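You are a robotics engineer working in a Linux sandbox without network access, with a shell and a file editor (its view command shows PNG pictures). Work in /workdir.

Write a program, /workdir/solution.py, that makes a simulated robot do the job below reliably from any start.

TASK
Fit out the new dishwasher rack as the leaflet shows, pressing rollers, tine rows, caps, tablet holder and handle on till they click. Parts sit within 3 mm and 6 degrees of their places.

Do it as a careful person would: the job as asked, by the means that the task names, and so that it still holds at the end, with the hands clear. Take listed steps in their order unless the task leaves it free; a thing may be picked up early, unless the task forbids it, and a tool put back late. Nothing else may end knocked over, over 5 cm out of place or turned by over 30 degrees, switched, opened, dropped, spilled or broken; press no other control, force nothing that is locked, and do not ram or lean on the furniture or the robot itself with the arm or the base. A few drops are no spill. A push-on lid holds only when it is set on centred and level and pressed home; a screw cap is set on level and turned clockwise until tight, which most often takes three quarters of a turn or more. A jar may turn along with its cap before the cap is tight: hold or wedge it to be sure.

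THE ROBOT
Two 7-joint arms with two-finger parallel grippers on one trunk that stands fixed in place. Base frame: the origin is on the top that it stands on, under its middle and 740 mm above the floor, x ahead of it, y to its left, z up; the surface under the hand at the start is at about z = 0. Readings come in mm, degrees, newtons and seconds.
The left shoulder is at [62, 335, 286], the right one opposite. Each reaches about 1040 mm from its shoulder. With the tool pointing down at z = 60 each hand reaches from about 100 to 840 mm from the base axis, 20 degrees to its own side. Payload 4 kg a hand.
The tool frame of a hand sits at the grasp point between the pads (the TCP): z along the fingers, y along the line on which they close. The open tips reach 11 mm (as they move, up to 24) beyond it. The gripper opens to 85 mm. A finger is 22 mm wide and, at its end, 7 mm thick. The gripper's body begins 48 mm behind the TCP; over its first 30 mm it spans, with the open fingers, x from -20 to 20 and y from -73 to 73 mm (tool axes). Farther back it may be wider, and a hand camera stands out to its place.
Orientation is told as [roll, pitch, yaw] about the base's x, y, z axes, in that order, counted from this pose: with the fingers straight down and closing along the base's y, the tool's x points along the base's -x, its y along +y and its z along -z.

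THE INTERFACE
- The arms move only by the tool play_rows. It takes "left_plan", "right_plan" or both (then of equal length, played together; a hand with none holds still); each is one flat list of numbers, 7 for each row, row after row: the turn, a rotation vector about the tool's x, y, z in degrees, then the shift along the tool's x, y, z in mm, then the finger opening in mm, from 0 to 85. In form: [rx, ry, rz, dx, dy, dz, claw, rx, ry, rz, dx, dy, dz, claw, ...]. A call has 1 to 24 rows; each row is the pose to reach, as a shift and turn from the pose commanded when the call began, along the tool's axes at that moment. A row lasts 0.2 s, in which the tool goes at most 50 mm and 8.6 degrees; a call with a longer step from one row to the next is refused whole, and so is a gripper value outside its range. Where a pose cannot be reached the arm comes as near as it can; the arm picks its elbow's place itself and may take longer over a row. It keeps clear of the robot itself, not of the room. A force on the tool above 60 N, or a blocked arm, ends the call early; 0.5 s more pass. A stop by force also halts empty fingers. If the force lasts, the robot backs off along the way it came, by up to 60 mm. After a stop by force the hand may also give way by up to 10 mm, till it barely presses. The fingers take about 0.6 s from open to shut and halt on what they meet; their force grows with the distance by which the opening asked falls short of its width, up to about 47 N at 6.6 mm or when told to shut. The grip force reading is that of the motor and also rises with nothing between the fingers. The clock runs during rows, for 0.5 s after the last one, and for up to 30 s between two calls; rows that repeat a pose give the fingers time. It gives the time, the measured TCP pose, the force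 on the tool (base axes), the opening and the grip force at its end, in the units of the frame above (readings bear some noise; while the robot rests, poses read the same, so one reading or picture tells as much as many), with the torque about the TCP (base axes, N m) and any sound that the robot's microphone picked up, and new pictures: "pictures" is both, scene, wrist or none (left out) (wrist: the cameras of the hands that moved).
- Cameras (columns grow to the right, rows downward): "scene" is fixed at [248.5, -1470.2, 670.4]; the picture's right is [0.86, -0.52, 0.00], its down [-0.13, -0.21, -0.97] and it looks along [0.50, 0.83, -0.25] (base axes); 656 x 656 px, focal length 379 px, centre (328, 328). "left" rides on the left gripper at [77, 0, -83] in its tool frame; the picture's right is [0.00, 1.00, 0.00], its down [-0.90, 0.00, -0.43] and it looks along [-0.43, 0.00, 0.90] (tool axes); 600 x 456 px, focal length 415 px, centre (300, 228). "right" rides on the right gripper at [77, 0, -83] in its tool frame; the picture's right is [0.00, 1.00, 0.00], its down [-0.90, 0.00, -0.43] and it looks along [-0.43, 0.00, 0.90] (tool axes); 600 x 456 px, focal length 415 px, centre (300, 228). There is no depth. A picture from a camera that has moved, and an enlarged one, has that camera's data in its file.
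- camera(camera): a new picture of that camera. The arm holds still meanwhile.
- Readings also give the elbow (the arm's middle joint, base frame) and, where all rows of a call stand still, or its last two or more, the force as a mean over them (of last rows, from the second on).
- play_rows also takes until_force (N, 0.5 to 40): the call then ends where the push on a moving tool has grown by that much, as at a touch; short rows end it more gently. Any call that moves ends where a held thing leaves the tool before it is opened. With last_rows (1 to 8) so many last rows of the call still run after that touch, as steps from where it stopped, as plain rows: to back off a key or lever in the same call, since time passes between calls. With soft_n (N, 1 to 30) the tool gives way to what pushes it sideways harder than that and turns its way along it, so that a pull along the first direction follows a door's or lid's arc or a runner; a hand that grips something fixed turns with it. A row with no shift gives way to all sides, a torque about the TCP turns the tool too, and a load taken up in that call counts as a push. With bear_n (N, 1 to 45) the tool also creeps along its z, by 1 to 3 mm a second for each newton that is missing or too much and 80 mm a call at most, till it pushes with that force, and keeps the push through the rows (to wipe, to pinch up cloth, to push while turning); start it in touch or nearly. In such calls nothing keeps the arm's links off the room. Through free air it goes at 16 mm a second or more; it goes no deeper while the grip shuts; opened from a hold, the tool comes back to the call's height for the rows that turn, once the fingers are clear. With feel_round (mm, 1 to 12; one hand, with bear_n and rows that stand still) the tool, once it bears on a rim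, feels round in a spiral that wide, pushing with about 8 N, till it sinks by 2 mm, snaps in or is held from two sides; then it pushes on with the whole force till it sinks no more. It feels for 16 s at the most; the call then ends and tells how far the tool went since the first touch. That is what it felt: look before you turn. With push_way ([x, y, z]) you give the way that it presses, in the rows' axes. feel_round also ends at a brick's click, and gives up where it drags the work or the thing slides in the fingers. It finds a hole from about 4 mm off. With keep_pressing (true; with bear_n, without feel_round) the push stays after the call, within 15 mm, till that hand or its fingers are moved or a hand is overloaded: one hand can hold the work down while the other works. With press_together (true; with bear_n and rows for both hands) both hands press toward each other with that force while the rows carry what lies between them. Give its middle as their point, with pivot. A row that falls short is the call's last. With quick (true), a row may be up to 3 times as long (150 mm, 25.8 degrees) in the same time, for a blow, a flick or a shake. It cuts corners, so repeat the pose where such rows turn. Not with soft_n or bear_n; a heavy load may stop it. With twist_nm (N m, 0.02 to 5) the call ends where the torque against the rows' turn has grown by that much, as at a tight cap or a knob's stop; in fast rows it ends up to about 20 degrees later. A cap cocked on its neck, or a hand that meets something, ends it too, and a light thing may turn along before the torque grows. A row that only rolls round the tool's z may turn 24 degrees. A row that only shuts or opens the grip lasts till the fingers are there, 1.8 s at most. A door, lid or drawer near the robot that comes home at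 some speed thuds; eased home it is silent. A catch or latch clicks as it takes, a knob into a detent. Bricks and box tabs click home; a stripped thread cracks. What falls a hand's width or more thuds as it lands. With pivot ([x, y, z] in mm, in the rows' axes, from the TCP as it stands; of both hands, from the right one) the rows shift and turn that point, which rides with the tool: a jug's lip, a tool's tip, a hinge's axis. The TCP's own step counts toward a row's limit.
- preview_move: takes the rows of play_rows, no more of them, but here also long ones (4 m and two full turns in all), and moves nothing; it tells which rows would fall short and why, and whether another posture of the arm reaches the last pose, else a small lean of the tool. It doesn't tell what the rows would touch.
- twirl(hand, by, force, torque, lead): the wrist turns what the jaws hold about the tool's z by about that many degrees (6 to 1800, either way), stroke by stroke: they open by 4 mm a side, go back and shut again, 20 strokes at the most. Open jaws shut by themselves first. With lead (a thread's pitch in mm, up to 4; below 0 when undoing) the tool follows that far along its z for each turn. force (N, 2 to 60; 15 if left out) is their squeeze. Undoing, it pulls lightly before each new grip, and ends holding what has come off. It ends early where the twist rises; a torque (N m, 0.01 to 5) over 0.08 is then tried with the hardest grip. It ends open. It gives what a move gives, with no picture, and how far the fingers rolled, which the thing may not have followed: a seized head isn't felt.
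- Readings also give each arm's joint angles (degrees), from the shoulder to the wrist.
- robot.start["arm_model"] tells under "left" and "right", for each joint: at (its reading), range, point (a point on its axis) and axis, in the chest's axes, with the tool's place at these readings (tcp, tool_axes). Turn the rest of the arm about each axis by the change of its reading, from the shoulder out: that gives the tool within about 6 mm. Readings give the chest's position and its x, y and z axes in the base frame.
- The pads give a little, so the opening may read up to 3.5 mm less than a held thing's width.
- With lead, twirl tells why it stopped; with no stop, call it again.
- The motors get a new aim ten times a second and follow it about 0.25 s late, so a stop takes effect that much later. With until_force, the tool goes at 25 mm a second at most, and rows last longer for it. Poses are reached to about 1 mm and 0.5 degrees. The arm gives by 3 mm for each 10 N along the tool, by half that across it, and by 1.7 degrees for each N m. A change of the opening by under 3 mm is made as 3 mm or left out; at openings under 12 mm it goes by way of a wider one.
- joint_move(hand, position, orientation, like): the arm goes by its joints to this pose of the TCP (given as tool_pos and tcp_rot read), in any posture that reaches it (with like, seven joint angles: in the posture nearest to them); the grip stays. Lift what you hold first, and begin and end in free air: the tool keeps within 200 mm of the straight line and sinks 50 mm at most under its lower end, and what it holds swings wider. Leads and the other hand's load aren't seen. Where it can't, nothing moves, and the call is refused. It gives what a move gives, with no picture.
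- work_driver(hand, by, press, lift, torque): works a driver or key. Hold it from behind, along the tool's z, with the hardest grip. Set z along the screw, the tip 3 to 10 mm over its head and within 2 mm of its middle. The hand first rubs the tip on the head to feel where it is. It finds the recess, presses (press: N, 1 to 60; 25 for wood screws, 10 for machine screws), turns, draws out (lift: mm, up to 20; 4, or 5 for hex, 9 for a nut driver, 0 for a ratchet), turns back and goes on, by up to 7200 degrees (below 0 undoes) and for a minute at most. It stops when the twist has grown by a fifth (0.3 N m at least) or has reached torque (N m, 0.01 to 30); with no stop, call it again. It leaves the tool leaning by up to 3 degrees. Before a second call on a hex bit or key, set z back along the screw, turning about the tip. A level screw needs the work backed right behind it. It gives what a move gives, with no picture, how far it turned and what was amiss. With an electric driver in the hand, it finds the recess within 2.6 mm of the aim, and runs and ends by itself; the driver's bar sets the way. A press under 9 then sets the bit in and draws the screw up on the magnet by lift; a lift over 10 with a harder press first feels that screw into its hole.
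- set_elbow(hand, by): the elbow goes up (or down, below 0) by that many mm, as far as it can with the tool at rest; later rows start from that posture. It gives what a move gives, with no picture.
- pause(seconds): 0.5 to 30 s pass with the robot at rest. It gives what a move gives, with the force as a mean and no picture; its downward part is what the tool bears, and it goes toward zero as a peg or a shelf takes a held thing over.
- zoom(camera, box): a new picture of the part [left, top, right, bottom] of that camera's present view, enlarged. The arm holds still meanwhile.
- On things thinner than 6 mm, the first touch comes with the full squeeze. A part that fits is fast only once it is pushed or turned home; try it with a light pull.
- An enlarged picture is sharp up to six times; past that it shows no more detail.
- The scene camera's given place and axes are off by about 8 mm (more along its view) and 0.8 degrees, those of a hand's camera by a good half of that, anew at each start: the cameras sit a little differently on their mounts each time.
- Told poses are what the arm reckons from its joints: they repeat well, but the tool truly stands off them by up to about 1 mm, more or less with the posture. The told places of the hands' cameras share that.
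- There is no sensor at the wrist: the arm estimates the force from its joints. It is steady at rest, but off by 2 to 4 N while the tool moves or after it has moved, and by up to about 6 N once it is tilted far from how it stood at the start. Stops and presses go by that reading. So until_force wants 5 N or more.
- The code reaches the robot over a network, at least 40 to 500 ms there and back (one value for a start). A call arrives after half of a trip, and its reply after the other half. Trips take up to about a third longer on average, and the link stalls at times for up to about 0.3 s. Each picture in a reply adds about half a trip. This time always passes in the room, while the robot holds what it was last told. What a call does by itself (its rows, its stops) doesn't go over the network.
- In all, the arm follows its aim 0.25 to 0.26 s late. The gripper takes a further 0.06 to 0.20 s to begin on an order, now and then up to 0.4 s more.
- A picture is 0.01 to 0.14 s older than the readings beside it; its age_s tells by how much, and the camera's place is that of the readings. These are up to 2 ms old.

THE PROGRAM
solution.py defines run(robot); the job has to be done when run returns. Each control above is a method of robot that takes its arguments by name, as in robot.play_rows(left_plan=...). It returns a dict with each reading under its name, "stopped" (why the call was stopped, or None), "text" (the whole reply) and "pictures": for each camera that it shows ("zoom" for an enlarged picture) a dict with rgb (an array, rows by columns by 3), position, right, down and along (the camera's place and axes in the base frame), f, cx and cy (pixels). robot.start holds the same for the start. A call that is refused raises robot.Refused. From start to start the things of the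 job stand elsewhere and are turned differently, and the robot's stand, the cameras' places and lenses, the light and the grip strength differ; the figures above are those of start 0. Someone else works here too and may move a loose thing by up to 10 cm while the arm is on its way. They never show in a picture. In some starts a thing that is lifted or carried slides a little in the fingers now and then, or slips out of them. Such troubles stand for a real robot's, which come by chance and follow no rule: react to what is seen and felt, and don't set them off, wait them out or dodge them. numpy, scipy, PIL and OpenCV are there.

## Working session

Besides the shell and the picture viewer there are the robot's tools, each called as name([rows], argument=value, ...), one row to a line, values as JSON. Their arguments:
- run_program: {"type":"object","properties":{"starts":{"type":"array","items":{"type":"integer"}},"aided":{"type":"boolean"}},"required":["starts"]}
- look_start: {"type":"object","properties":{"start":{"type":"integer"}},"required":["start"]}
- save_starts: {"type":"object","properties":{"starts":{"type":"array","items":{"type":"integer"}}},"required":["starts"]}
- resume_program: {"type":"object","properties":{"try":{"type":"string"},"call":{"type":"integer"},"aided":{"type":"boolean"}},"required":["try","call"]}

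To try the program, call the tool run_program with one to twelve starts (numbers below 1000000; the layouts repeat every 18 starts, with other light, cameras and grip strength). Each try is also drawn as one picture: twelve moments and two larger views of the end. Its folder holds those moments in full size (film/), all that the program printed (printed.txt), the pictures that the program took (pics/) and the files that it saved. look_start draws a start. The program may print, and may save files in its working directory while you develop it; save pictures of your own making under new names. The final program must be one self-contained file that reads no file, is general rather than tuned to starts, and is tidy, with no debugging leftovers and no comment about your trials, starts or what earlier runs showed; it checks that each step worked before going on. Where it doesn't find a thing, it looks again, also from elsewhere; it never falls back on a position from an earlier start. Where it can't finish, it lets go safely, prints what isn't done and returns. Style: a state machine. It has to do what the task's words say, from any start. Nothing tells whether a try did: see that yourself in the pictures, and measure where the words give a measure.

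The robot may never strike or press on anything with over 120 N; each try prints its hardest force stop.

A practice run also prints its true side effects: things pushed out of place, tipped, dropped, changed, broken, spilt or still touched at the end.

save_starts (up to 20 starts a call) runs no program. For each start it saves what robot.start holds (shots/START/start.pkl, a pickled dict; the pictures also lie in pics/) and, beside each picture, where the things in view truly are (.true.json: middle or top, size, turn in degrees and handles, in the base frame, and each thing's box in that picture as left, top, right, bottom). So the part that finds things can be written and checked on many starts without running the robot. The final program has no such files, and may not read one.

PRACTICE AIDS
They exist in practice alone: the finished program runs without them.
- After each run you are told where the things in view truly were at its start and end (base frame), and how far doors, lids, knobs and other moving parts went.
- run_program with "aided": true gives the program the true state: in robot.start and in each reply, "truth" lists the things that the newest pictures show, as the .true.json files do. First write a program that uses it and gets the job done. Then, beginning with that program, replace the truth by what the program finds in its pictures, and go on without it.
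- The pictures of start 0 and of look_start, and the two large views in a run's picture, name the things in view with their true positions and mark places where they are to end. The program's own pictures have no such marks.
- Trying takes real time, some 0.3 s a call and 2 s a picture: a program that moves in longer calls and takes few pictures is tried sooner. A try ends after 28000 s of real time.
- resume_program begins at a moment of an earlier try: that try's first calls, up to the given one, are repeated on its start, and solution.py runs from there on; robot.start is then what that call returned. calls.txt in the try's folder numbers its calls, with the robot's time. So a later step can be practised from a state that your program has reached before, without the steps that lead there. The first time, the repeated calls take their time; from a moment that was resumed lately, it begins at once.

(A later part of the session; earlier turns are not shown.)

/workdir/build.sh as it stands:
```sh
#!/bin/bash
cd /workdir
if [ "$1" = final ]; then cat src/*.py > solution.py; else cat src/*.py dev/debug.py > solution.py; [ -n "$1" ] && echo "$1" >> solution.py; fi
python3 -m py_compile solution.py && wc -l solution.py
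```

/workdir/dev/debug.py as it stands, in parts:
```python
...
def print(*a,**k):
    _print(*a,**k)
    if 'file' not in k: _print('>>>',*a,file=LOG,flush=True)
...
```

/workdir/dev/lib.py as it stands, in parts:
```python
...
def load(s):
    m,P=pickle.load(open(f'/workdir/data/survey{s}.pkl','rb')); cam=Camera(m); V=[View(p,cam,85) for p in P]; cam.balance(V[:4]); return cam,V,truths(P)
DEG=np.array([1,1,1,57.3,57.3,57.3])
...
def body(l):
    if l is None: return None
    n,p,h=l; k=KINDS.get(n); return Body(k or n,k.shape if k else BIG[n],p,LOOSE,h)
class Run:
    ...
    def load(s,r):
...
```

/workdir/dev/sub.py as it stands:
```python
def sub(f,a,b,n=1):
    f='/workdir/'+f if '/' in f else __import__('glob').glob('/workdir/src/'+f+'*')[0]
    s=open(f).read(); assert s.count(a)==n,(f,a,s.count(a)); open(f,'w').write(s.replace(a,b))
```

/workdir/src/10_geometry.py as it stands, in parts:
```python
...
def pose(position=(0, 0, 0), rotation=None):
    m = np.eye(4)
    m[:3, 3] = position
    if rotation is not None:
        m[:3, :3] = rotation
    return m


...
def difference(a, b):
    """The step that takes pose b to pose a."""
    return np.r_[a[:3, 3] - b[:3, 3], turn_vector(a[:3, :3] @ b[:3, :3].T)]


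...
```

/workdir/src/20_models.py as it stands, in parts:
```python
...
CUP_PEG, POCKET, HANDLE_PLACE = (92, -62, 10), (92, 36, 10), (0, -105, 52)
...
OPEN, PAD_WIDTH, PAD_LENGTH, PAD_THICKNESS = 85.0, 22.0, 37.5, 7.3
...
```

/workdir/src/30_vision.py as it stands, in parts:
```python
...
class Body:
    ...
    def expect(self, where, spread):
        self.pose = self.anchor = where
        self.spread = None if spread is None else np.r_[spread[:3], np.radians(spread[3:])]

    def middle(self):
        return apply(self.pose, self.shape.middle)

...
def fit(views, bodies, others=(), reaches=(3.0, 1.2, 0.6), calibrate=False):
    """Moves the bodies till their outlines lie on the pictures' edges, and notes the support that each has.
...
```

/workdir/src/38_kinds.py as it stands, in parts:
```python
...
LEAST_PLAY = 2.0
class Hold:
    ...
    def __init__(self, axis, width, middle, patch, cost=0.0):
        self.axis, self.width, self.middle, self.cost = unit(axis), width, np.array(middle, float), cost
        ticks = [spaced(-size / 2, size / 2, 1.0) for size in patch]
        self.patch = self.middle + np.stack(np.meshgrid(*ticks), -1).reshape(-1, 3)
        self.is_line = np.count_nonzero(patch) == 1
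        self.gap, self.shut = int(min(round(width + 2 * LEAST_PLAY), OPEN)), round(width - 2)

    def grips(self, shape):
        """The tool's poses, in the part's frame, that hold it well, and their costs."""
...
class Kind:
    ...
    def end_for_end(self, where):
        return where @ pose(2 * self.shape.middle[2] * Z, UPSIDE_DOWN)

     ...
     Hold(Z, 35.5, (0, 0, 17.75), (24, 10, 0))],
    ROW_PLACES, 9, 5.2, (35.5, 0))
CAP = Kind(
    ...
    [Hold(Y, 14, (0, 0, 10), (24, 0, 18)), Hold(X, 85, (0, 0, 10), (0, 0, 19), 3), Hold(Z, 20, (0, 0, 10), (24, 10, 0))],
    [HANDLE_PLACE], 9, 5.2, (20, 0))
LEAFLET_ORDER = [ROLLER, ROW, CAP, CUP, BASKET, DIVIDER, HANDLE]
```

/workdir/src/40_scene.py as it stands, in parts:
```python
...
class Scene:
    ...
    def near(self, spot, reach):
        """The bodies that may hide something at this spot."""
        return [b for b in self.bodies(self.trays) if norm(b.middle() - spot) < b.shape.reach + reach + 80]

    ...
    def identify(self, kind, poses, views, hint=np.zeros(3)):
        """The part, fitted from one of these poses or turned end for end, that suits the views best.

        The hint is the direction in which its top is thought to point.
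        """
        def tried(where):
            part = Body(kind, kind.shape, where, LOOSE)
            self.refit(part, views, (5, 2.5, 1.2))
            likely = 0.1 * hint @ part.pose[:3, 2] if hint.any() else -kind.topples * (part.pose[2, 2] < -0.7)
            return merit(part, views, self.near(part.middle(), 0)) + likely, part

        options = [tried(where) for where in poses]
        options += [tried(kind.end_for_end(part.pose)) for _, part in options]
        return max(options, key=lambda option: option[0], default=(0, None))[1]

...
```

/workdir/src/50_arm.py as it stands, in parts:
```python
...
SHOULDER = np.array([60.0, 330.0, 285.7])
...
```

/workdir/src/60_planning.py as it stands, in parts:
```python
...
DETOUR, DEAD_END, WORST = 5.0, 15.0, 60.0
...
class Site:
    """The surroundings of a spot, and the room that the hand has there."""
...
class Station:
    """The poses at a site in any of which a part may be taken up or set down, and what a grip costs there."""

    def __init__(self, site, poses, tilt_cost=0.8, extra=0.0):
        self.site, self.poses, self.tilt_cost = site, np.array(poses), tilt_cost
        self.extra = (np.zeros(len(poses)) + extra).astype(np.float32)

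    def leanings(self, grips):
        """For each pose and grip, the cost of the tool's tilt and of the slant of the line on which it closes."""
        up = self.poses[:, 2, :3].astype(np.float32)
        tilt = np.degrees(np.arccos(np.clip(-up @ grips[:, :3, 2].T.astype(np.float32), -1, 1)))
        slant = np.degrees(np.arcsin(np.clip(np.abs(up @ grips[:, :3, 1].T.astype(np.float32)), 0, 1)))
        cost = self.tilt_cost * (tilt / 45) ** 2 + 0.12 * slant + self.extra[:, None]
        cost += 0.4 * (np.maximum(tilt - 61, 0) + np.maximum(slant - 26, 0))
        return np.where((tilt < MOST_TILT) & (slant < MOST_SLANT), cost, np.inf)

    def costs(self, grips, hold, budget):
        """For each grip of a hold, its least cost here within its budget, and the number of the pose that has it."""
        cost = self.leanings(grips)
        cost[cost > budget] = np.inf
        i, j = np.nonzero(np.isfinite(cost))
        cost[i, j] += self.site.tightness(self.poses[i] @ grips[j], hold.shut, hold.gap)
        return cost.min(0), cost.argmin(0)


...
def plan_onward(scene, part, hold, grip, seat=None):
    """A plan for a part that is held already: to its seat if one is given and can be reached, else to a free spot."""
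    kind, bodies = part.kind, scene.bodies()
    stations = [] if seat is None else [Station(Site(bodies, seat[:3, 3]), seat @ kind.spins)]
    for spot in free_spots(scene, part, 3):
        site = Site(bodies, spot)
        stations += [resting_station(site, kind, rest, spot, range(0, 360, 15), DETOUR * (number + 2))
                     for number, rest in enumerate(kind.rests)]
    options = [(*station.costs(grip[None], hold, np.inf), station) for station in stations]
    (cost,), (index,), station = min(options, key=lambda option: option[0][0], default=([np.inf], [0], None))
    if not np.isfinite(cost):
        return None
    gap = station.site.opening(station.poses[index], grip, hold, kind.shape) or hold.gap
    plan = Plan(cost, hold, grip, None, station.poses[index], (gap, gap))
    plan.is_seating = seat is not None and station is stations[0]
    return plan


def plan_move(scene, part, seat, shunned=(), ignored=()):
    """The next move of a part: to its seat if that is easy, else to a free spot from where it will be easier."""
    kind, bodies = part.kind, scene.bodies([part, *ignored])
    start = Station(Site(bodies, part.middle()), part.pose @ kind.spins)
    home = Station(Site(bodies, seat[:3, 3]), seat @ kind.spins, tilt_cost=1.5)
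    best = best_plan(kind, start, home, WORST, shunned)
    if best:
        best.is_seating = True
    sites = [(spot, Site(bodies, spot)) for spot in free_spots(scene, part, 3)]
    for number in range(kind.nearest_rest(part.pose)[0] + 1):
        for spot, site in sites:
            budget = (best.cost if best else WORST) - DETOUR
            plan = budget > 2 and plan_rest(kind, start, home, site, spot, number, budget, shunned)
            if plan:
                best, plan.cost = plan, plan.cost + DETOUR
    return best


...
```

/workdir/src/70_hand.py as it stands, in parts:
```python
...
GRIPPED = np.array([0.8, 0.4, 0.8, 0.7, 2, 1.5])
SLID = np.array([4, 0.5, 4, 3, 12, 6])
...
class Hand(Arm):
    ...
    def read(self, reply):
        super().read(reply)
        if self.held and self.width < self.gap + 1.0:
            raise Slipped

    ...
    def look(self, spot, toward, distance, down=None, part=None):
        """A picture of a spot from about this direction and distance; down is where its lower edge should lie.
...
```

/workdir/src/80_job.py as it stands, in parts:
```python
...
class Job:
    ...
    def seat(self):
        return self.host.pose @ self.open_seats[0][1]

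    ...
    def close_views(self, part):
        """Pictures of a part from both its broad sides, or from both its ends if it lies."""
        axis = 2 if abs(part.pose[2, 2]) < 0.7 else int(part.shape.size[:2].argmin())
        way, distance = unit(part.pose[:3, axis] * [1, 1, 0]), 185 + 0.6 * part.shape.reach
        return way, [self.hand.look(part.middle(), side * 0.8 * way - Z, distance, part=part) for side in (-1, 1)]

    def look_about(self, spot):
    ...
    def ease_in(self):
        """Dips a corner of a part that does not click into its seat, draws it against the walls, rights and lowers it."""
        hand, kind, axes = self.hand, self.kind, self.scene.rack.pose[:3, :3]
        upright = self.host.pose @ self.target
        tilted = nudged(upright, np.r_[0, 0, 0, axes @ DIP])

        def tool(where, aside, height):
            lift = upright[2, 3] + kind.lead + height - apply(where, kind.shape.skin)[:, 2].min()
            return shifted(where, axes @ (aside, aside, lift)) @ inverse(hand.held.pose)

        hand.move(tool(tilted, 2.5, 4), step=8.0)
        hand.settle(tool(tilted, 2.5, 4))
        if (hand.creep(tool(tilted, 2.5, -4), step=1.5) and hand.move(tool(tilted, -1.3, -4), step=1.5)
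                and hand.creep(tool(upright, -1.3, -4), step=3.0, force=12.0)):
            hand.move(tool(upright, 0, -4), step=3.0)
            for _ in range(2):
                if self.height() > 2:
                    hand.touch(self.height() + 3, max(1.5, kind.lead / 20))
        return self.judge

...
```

View /tmp/s.png

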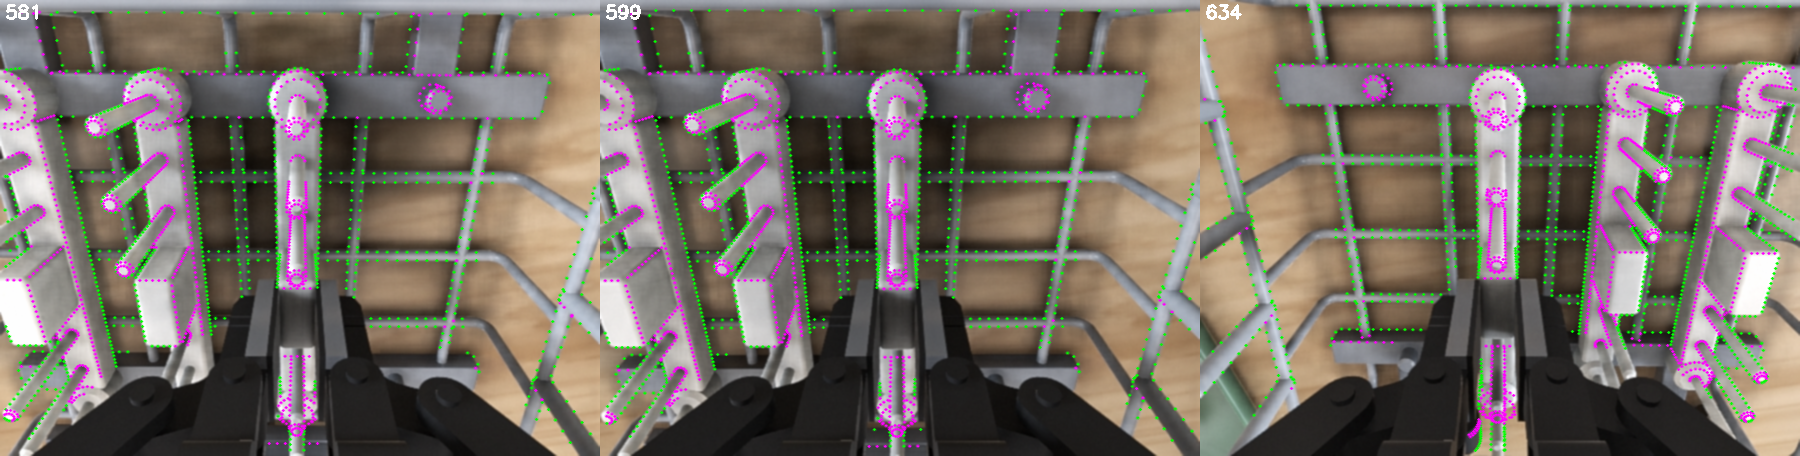

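```bash
cd /workdir && cat > dev/h5.py <<'E'
exec(open('/workdir/dev/lib.py').read())
import re
kind=sys.argv[1]
for name in sys.argv[2:]:
    run=Run(name); out=[]
    for prev,r in zip(run.R,run.R[1:]):
        if r['state'] in('carry',) and r['views'] and prev['held'] and kind in prev['held'][0] and prev['state']=='grasp':
            V,S,part,held=run.load(r); v=V[0]; held=body(prev['held']); v.foreground.append(held); before=held.pose; others=S.near(v.tool[:3,3],0)
            def tried(where,spread,reaches):
                held.expect(where,spread); fit([v],[held],others,reaches); return copy.copy(held)
            a=tried(before,GRIPPED,(1.5,.6)); b=tried(before,SLID,(6,3,1.2,.6)); down=-v.tool[2,:3]*[1,0,1]
            c=tried(pose(4.5*down)@before,GRIPPED,(1.5,.6))
            f=lambda x:'%.2f/%.2f'%(x.support,x.creases)
            print(name[4:],v.n,'n',a.seen,'steady',f(a),'moved',f(b),(difference(b.pose,before)*DEG)[[0,2,4]].round(1),'sunk',f(c),(difference(c.pose,before)*DEG)[[0,2,4]].round(1))
E
python3 dev/h5.py row 031_start35 031_start19 031_start28 031_start29
```

```text
start35 444 n 112 steady 0.79/0.84 moved 0.78/0.83 [-0.1 -1.1 -0.6] sunk 0.73/0.70 [-0.4  3.1  0.3]
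start35 506 n 110 steady 0.85/0.79 moved 0.85/0.79 [ 0.  -0.8 -0.5] sunk 0.81/0.65 [-0.2  3.3  0.5]
start35 569 n 102 steady 0.86/0.76 moved 0.87/0.77 [-0.2 -0.6 -0.2] sunk 0.77/0.58 [-0.5  3.9  0.3]
start35 632 n 124 steady 0.84/0.64 moved 0.87/0.72 [-0.2  4.2 -0.3] sunk 0.88/0.72 [-0.2  4.2 -0.3]
start35 671 n 302 steady 0.93/0.47 moved 0.93/0.48 [-0.9 -0.7  0. ] sunk 0.67/0.47 [-0.8  2.   2. ]
start35 703 n 306 steady 0.84/0.70 moved 0.87/0.64 [-2.1  1.  -4.1] sunk 0.50/0.22 [ 1.5  4.1 -2.2]
start19 335 n 123 steady 0.85/0.74 moved 0.84/0.75 [-0.2  0.1 -0.4] sunk 0.75/0.61 [-0.3  3.7  0.7]
start19 398 n 124 steady 0.88/0.74 moved 0.88/0.73 [ 0.2  0.2 -0.3] sunk 0.81/0.64 [0.2 3.4 0.9]
start19 458 n 123 steady 0.87/0.74 moved 0.87/0.74 [ 0.9 -0.5  0. ] sunk 0.78/0.63 [0.9 3.1 1.2]
start19 496 n 305 steady 0.96/0.56 moved 0.96/0.56 [-0.3 -0.6 -0.2] sunk 0.51/0.50 [0.7 2.7 1.3]
start19 530 n 250 steady 0.81/0.77 moved 0.81/0.78 [ 0.3 -1.5  5.8] sunk 0.48/0.18 [2.7 3.4 3.9]
start28 335 n 97 steady 0.83/0.81 moved 0.85/0.81 [-1.1 -0.2 -0.6] sunk 0.82/0.68 [-1.4  3.8  0.1]
start28 400 n 117 steady 0.86/0.75 moved 0.85/0.75 [-0.2  0.2 -0.3] sunk 0.80/0.63 [-0.5  4.1  0.7]
start28 459 n 110 steady 0.89/0.78 moved 0.88/0.77 [ 0.1  0.5 -0.1] sunk 0.84/0.67 [-0.1  4.   1. ]
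start28 520 n 218 steady 0.81/0.69 moved 0.81/0.69 [-0.4  0.2  0.2] sunk 0.43/0.32 [0.8 4.1 0.3]
start29 345 n 125 steady 0.83/0.85 moved 0.83/0.85 [ 0.3 -0.3  0. ] sunk 0.77/0.75 [0.3 3.5 0.9]
start29 405 n 124 steady 0.81/0.80 moved 0.82/0.81 [ 0.4 -0.8 -0.4] sunk 0.76/0.69 [0.5 3.1 0.7]
start29 467 n 120 steady 0.84/0.85 moved 0.84/0.85 [ 0.7 -0.8 -0. ] sunk 0.81/0.70 [0.7 3.8 0.6]
start29 507 n 205 steady 0.92/0.66 moved 0.92/0.66 [-0.1 -0.7 -2.1] sunk 0.42/0.34 [ 0.7  3.1 -0.8]
```

```bash
cd /workdir && python3 - <<'E'
exec(open('dev/sub.py').read())
sub('38','ROW_PLACES, 9, 5.2,','ROW_PLACES, 9, 7.0,')
sub('38','[HANDLE_PLACE], 9, 5.2,','[HANDLE_PLACE], 9, 7.0,')
sub('38','''        self.gap, self.shut = int(min(round(width + 2 * LEAST_PLAY), OPEN)), round(width - 2)
''','''        self.gap, self.shut = int(min(round(width + 2 * LEAST_PLAY), OPEN)), round(width - 2)
        self.has_play = self.gap - width > LEAST_PLAY
''')
sub('60','''    """The poses at a site in any of which a part may be taken up or set down, and what a grip costs there."""

    def __init__(self, site, poses, tilt_cost=0.8, extra=0.0):
        self.site, self.poses, self.tilt_cost = site, np.array(poses), tilt_cost
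''','''    """The poses at a site in any of which a part may be taken up or set down, and what a grip costs there.

    On a seat the tool should stand more upright, and fingers without play would pull the part off again as they leave.
    """

    def __init__(self, site, poses, extra=0.0, is_seat=False):
        self.site, self.poses, self.is_seat = site, np.array(poses), is_seat
''')
sub('60','cost = self.tilt_cost * (tilt / 45) ** 2','cost = (1.5 if self.is_seat else 0.8) * (tilt / 45) ** 2')
sub('60','''        cost = self.leanings(grips)
        cost[cost > budget]''','''        cost = self.leanings(grips) + (2 * DEAD_END if self.is_seat and not hold.has_play else 0)
        cost[cost > budget]''')
sub('60','[Station(Site(bodies, seat[:3, 3]), seat @ kind.spins)]','[Station(Site(bodies, seat[:3, 3]), seat @ kind.spins, is_seat=True)]')
sub('60','seat @ kind.spins, tilt_cost=1.5)','seat @ kind.spins, is_seat=True)')
sub('60','plan.is_seating = seat is not None and station is stations[0]','plan.is_seating = station.is_seat')
sub('40','''        options += [tried(kind.end_for_end(part.pose)) for _, part in options]
''','''        for _ in range(2):
            options += [tried(kind.end_for_end(part.pose)) for _, part in options[len(options) - len(poses):]]
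''')
sub('80','''        return way, [self.hand.look(part.middle(), side * 0.8 * way - Z, distance, part=part) for side in (-1, 1)]
''','''        aside = 0.3 * np.cross(Z, way)
        aside *= np.sign(aside @ (part.middle() - SHOULDER))
        return way, [self.hand.look(part.middle(), side * 0.75 * way + aside - Z, distance, part=part) for side in (-1, 1)]
''')
sub('80','''"""Pictures of a part from both its broad sides, or from both its ends if it lies."""''','''"""Pictures of a part from both its broad sides, or from both its ends if it lies, and a little from the robot's side."""''')
E
cat dev/p1.py; grep -l "handle" runs/031*/log.txt | while read f; do awk '/fitted a cutlery divider/{p=1} p&&/ plan /{print FILENAME, $2,$3,$4}' $f | uniq | tr '\n' ' '; echo; done | sed 's/runs\/\(031_start[0-9]*\)\/log.txt/\1/g'
```

```text
exec(open('/workdir/dev/lib.py').read())
KINDS={k.name:k for k in LEAFLET_ORDER}
def desc(kind,p):
    if not p: return 'NONE'
    a,b=p.start@p.grip,p.end@p.grip
    f=lambda t:'%d%s/%d'%(angle_between(t[:3,2],-Z),'u' if t[2,0]>0 else 'd',abs(np.degrees(np.arcsin(t[2,1]))))
    return '%s%.1f h%d %s>%s g%d,%d'%('S' if p.is_seating else 'r%d:'%kind.nearest_rest(p.end)[0],p.cost,kind.holds.index(p.hold),f(a),f(b),p.start_gap,p.end_gap)
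for s in map(int,sys.argv[1:]):
    cam,V,T,rack,trays,leaf=loadbig(s); S=Scene(rack,trays,leaf)
    for n,p in pickle.load(open(f'/workdir/data/parts{s}.pkl','rb')):
        k=KINDS[n]; b=Body(k,k.shape,p,LOOSE)
        r,lev=k.nearest_rest(p)
        if k is CUP: lev=pose(b.middle()-k.shape.middle)
        if apart(lev,p)[1]<9 or k in (CAP,CUP,HANDLE) or k.same_turn(lev,p)<9:
            b.pose=shifted(lev,Z*(S.floor(b.middle())-apply(lev,k.shape.skin)[:,2].min()))
        S.loose.append(b)
    print('start',s)
    for k in LEAFLET_ORDER:
        out=[]; t0=time.time()
        for seat in k.seats:
            P=sorted([b for b in S.loose if b.kind is k],key=lambda b:(k.nearest_rest(b.pose)[0],norm(b.middle()-SHOULDER)))
            if not P: continue
            part=P[0]; txt=''
            for i in range(4):
                seat0=seat; seat=pose(POCKET)@seat if k.host and i==0 else seat; p=plan_move(S,part,rack.pose@seat); txt+=desc(k,p)+' '
                if not p or p.is_seating: break
                part.pose=p.end
            part.pose=rack.pose@seat; S.loose.remove(part); S.fitted.append(part); out.append(txt)
        print('  ',k.name[-7:],'%.0fs'%(time.time()-t0),'| '.join(out))
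031_start19 S10.8 h1 45d/0>44u/0 
031_start22 r1:12.7 h2 0u/0>0d/0 031_start22 S7.0 h1 60u/0>29d/0 
031_start26 r1:12.9 h2 15d/0>14d/0 031_start26 S7.5 h1 52u/0>37d/0 
031_start28 S0.8 h0 22d/0>22d/0 
031_start29 S10.6 h1 45d/0>45u/0 
031_start32 S1.0 h0 22d/0>22d/0 
031_start33 r1:14.0 h2 29d/0>29d/0 031_start33 S6.3 h1 59u/0>30d/0 031_start33 S9.9 h1 29d/0>59u/0 
031_start35 S0.8 h0 22d/0>22d/0 
```

```bash
cd /workdir && ls data | tr '\n' ' ' | cut -c1-300; sed 's/^    for k in LEAFLET_ORDER:/    for k in LEAFLET_ORDER:\n        if k is not HANDLE:\n            for b,seat in zip([b for b in S.loose if b.kind is k],k.seats): b.pose=rack.pose@(pose(POCKET) if k.host else np.eye(4))@seat; S.loose.remove(b); S.fitted.append(b)\n            continue/' dev/p1.py > dev/p3.py; (python3 dev/p3.py 0 1 2 3 4 5 6 7 8 > /tmp/a.txt 2>&1 & python3 dev/p3.py 9 10 11 12 13 14 15 16 17 > /tmp/b.txt 2>&1; wait); cat /tmp/a.txt /tmp/b.txt | paste - -
```

```text
big0.pkl big1.pkl big10.pkl big11.pkl big12.pkl big13.pkl big14.pkl big15.pkl big16.pkl big17.pkl big2.pkl big3.pkl big4.pkl big5.pkl big6.pkl big7.pkl big8.pkl big9.pkl parts0.pkl parts1.pkl parts10.pkl parts11.pkl parts12.pkl parts13.pkl parts14.pkl parts15.pkl parts16.pkl parts17.pkl parts2.pkl p
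start 0	   handle 12s r1:22.9 h2 22d/0>22d/0 g24,28 r0:13.2 h1 59u/0>30d/0 g85,85 S0.0 h0 0d/0>0u/0 g22,22 
start 1	   handle 2s r0:9.3 h1 30d/0>30d/0 g85,85 S0.0 h0 0d/0>0u/0 g22,22 
start 2	   handle 0s S1.1 h0 22d/0>22d/0 g22,22 
start 3	   handle 6s r0:11.9 h1 37d/0>52u/0 g85,85 S0.8 h0 14d/0>14d/0 g22,22 
start 4	   handle 12s r1:18.5 h2 7d/0>7d/0 g28,28 r0:13.0 h1 30d/0>59u/0 g85,85 S0.0 h0 0d/0>0d/0 g22,22 
start 5	   handle 1s S8.0 h0 52d/0>52d/0 g24,24 
start 6	   handle 7s r0:15.6 h1 37d/0>52u/0 g85,85 S0.0 h0 0d/0>0u/0 g22,22 
start 7	   handle 0s S0.8 h0 22d/0>22d/0 g22,22 
start 8	   handle 12s r1:18.4 h2 14d/0>14d/0 g28,28 r0:12.6 h1 52u/0>37d/0 g85,85 S0.0 h0 0d/0>0u/0 g22,22 
start 9	   handle 2s S0.8 h0 22d/0>22d/0 g22,22 
start 10	   handle 0s S0.8 h0 22d/0>22d/0 g22,22 
start 11	   handle 6s r0:14.3 h1 37d/0>52u/0 g85,85 S0.0 h0 0d/0>0d/0 g22,22 
start 12	   handle 11s r1:18.1 h2 7u/0>7u/0 g28,28 r0:12.6 h1 30d/0>59u/0 g85,85 S0.0 h0 0d/0>0u/0 g22,22 
start 13	   handle 7s r0:13.2 h1 37d/0>52u/0 g85,85 S0.9 h0 0d/0>0u/0 g22,22 
start 14	   handle 0s S0.9 h0 22d/0>22d/0 g22,22 
start 15	   handle 12s r1:19.3 h2 29d/0>29d/0 g28,28 r0:12.3 h1 59u/0>30d/0 g85,85 S0.0 h0 0d/0>0u/0 g22,22 
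start 16	   handle 6s r0:16.6 h1 37d/0>52u/0 g85,85 S0.0 h0 0d/0>0u/0 g22,22 
start 17	   handle 0s S0.8 h0 22d/0>22d/0 g22,22 
```

```bash
cd /workdir && ./build.sh STOP=0
```

```text
2278 solution.py
```

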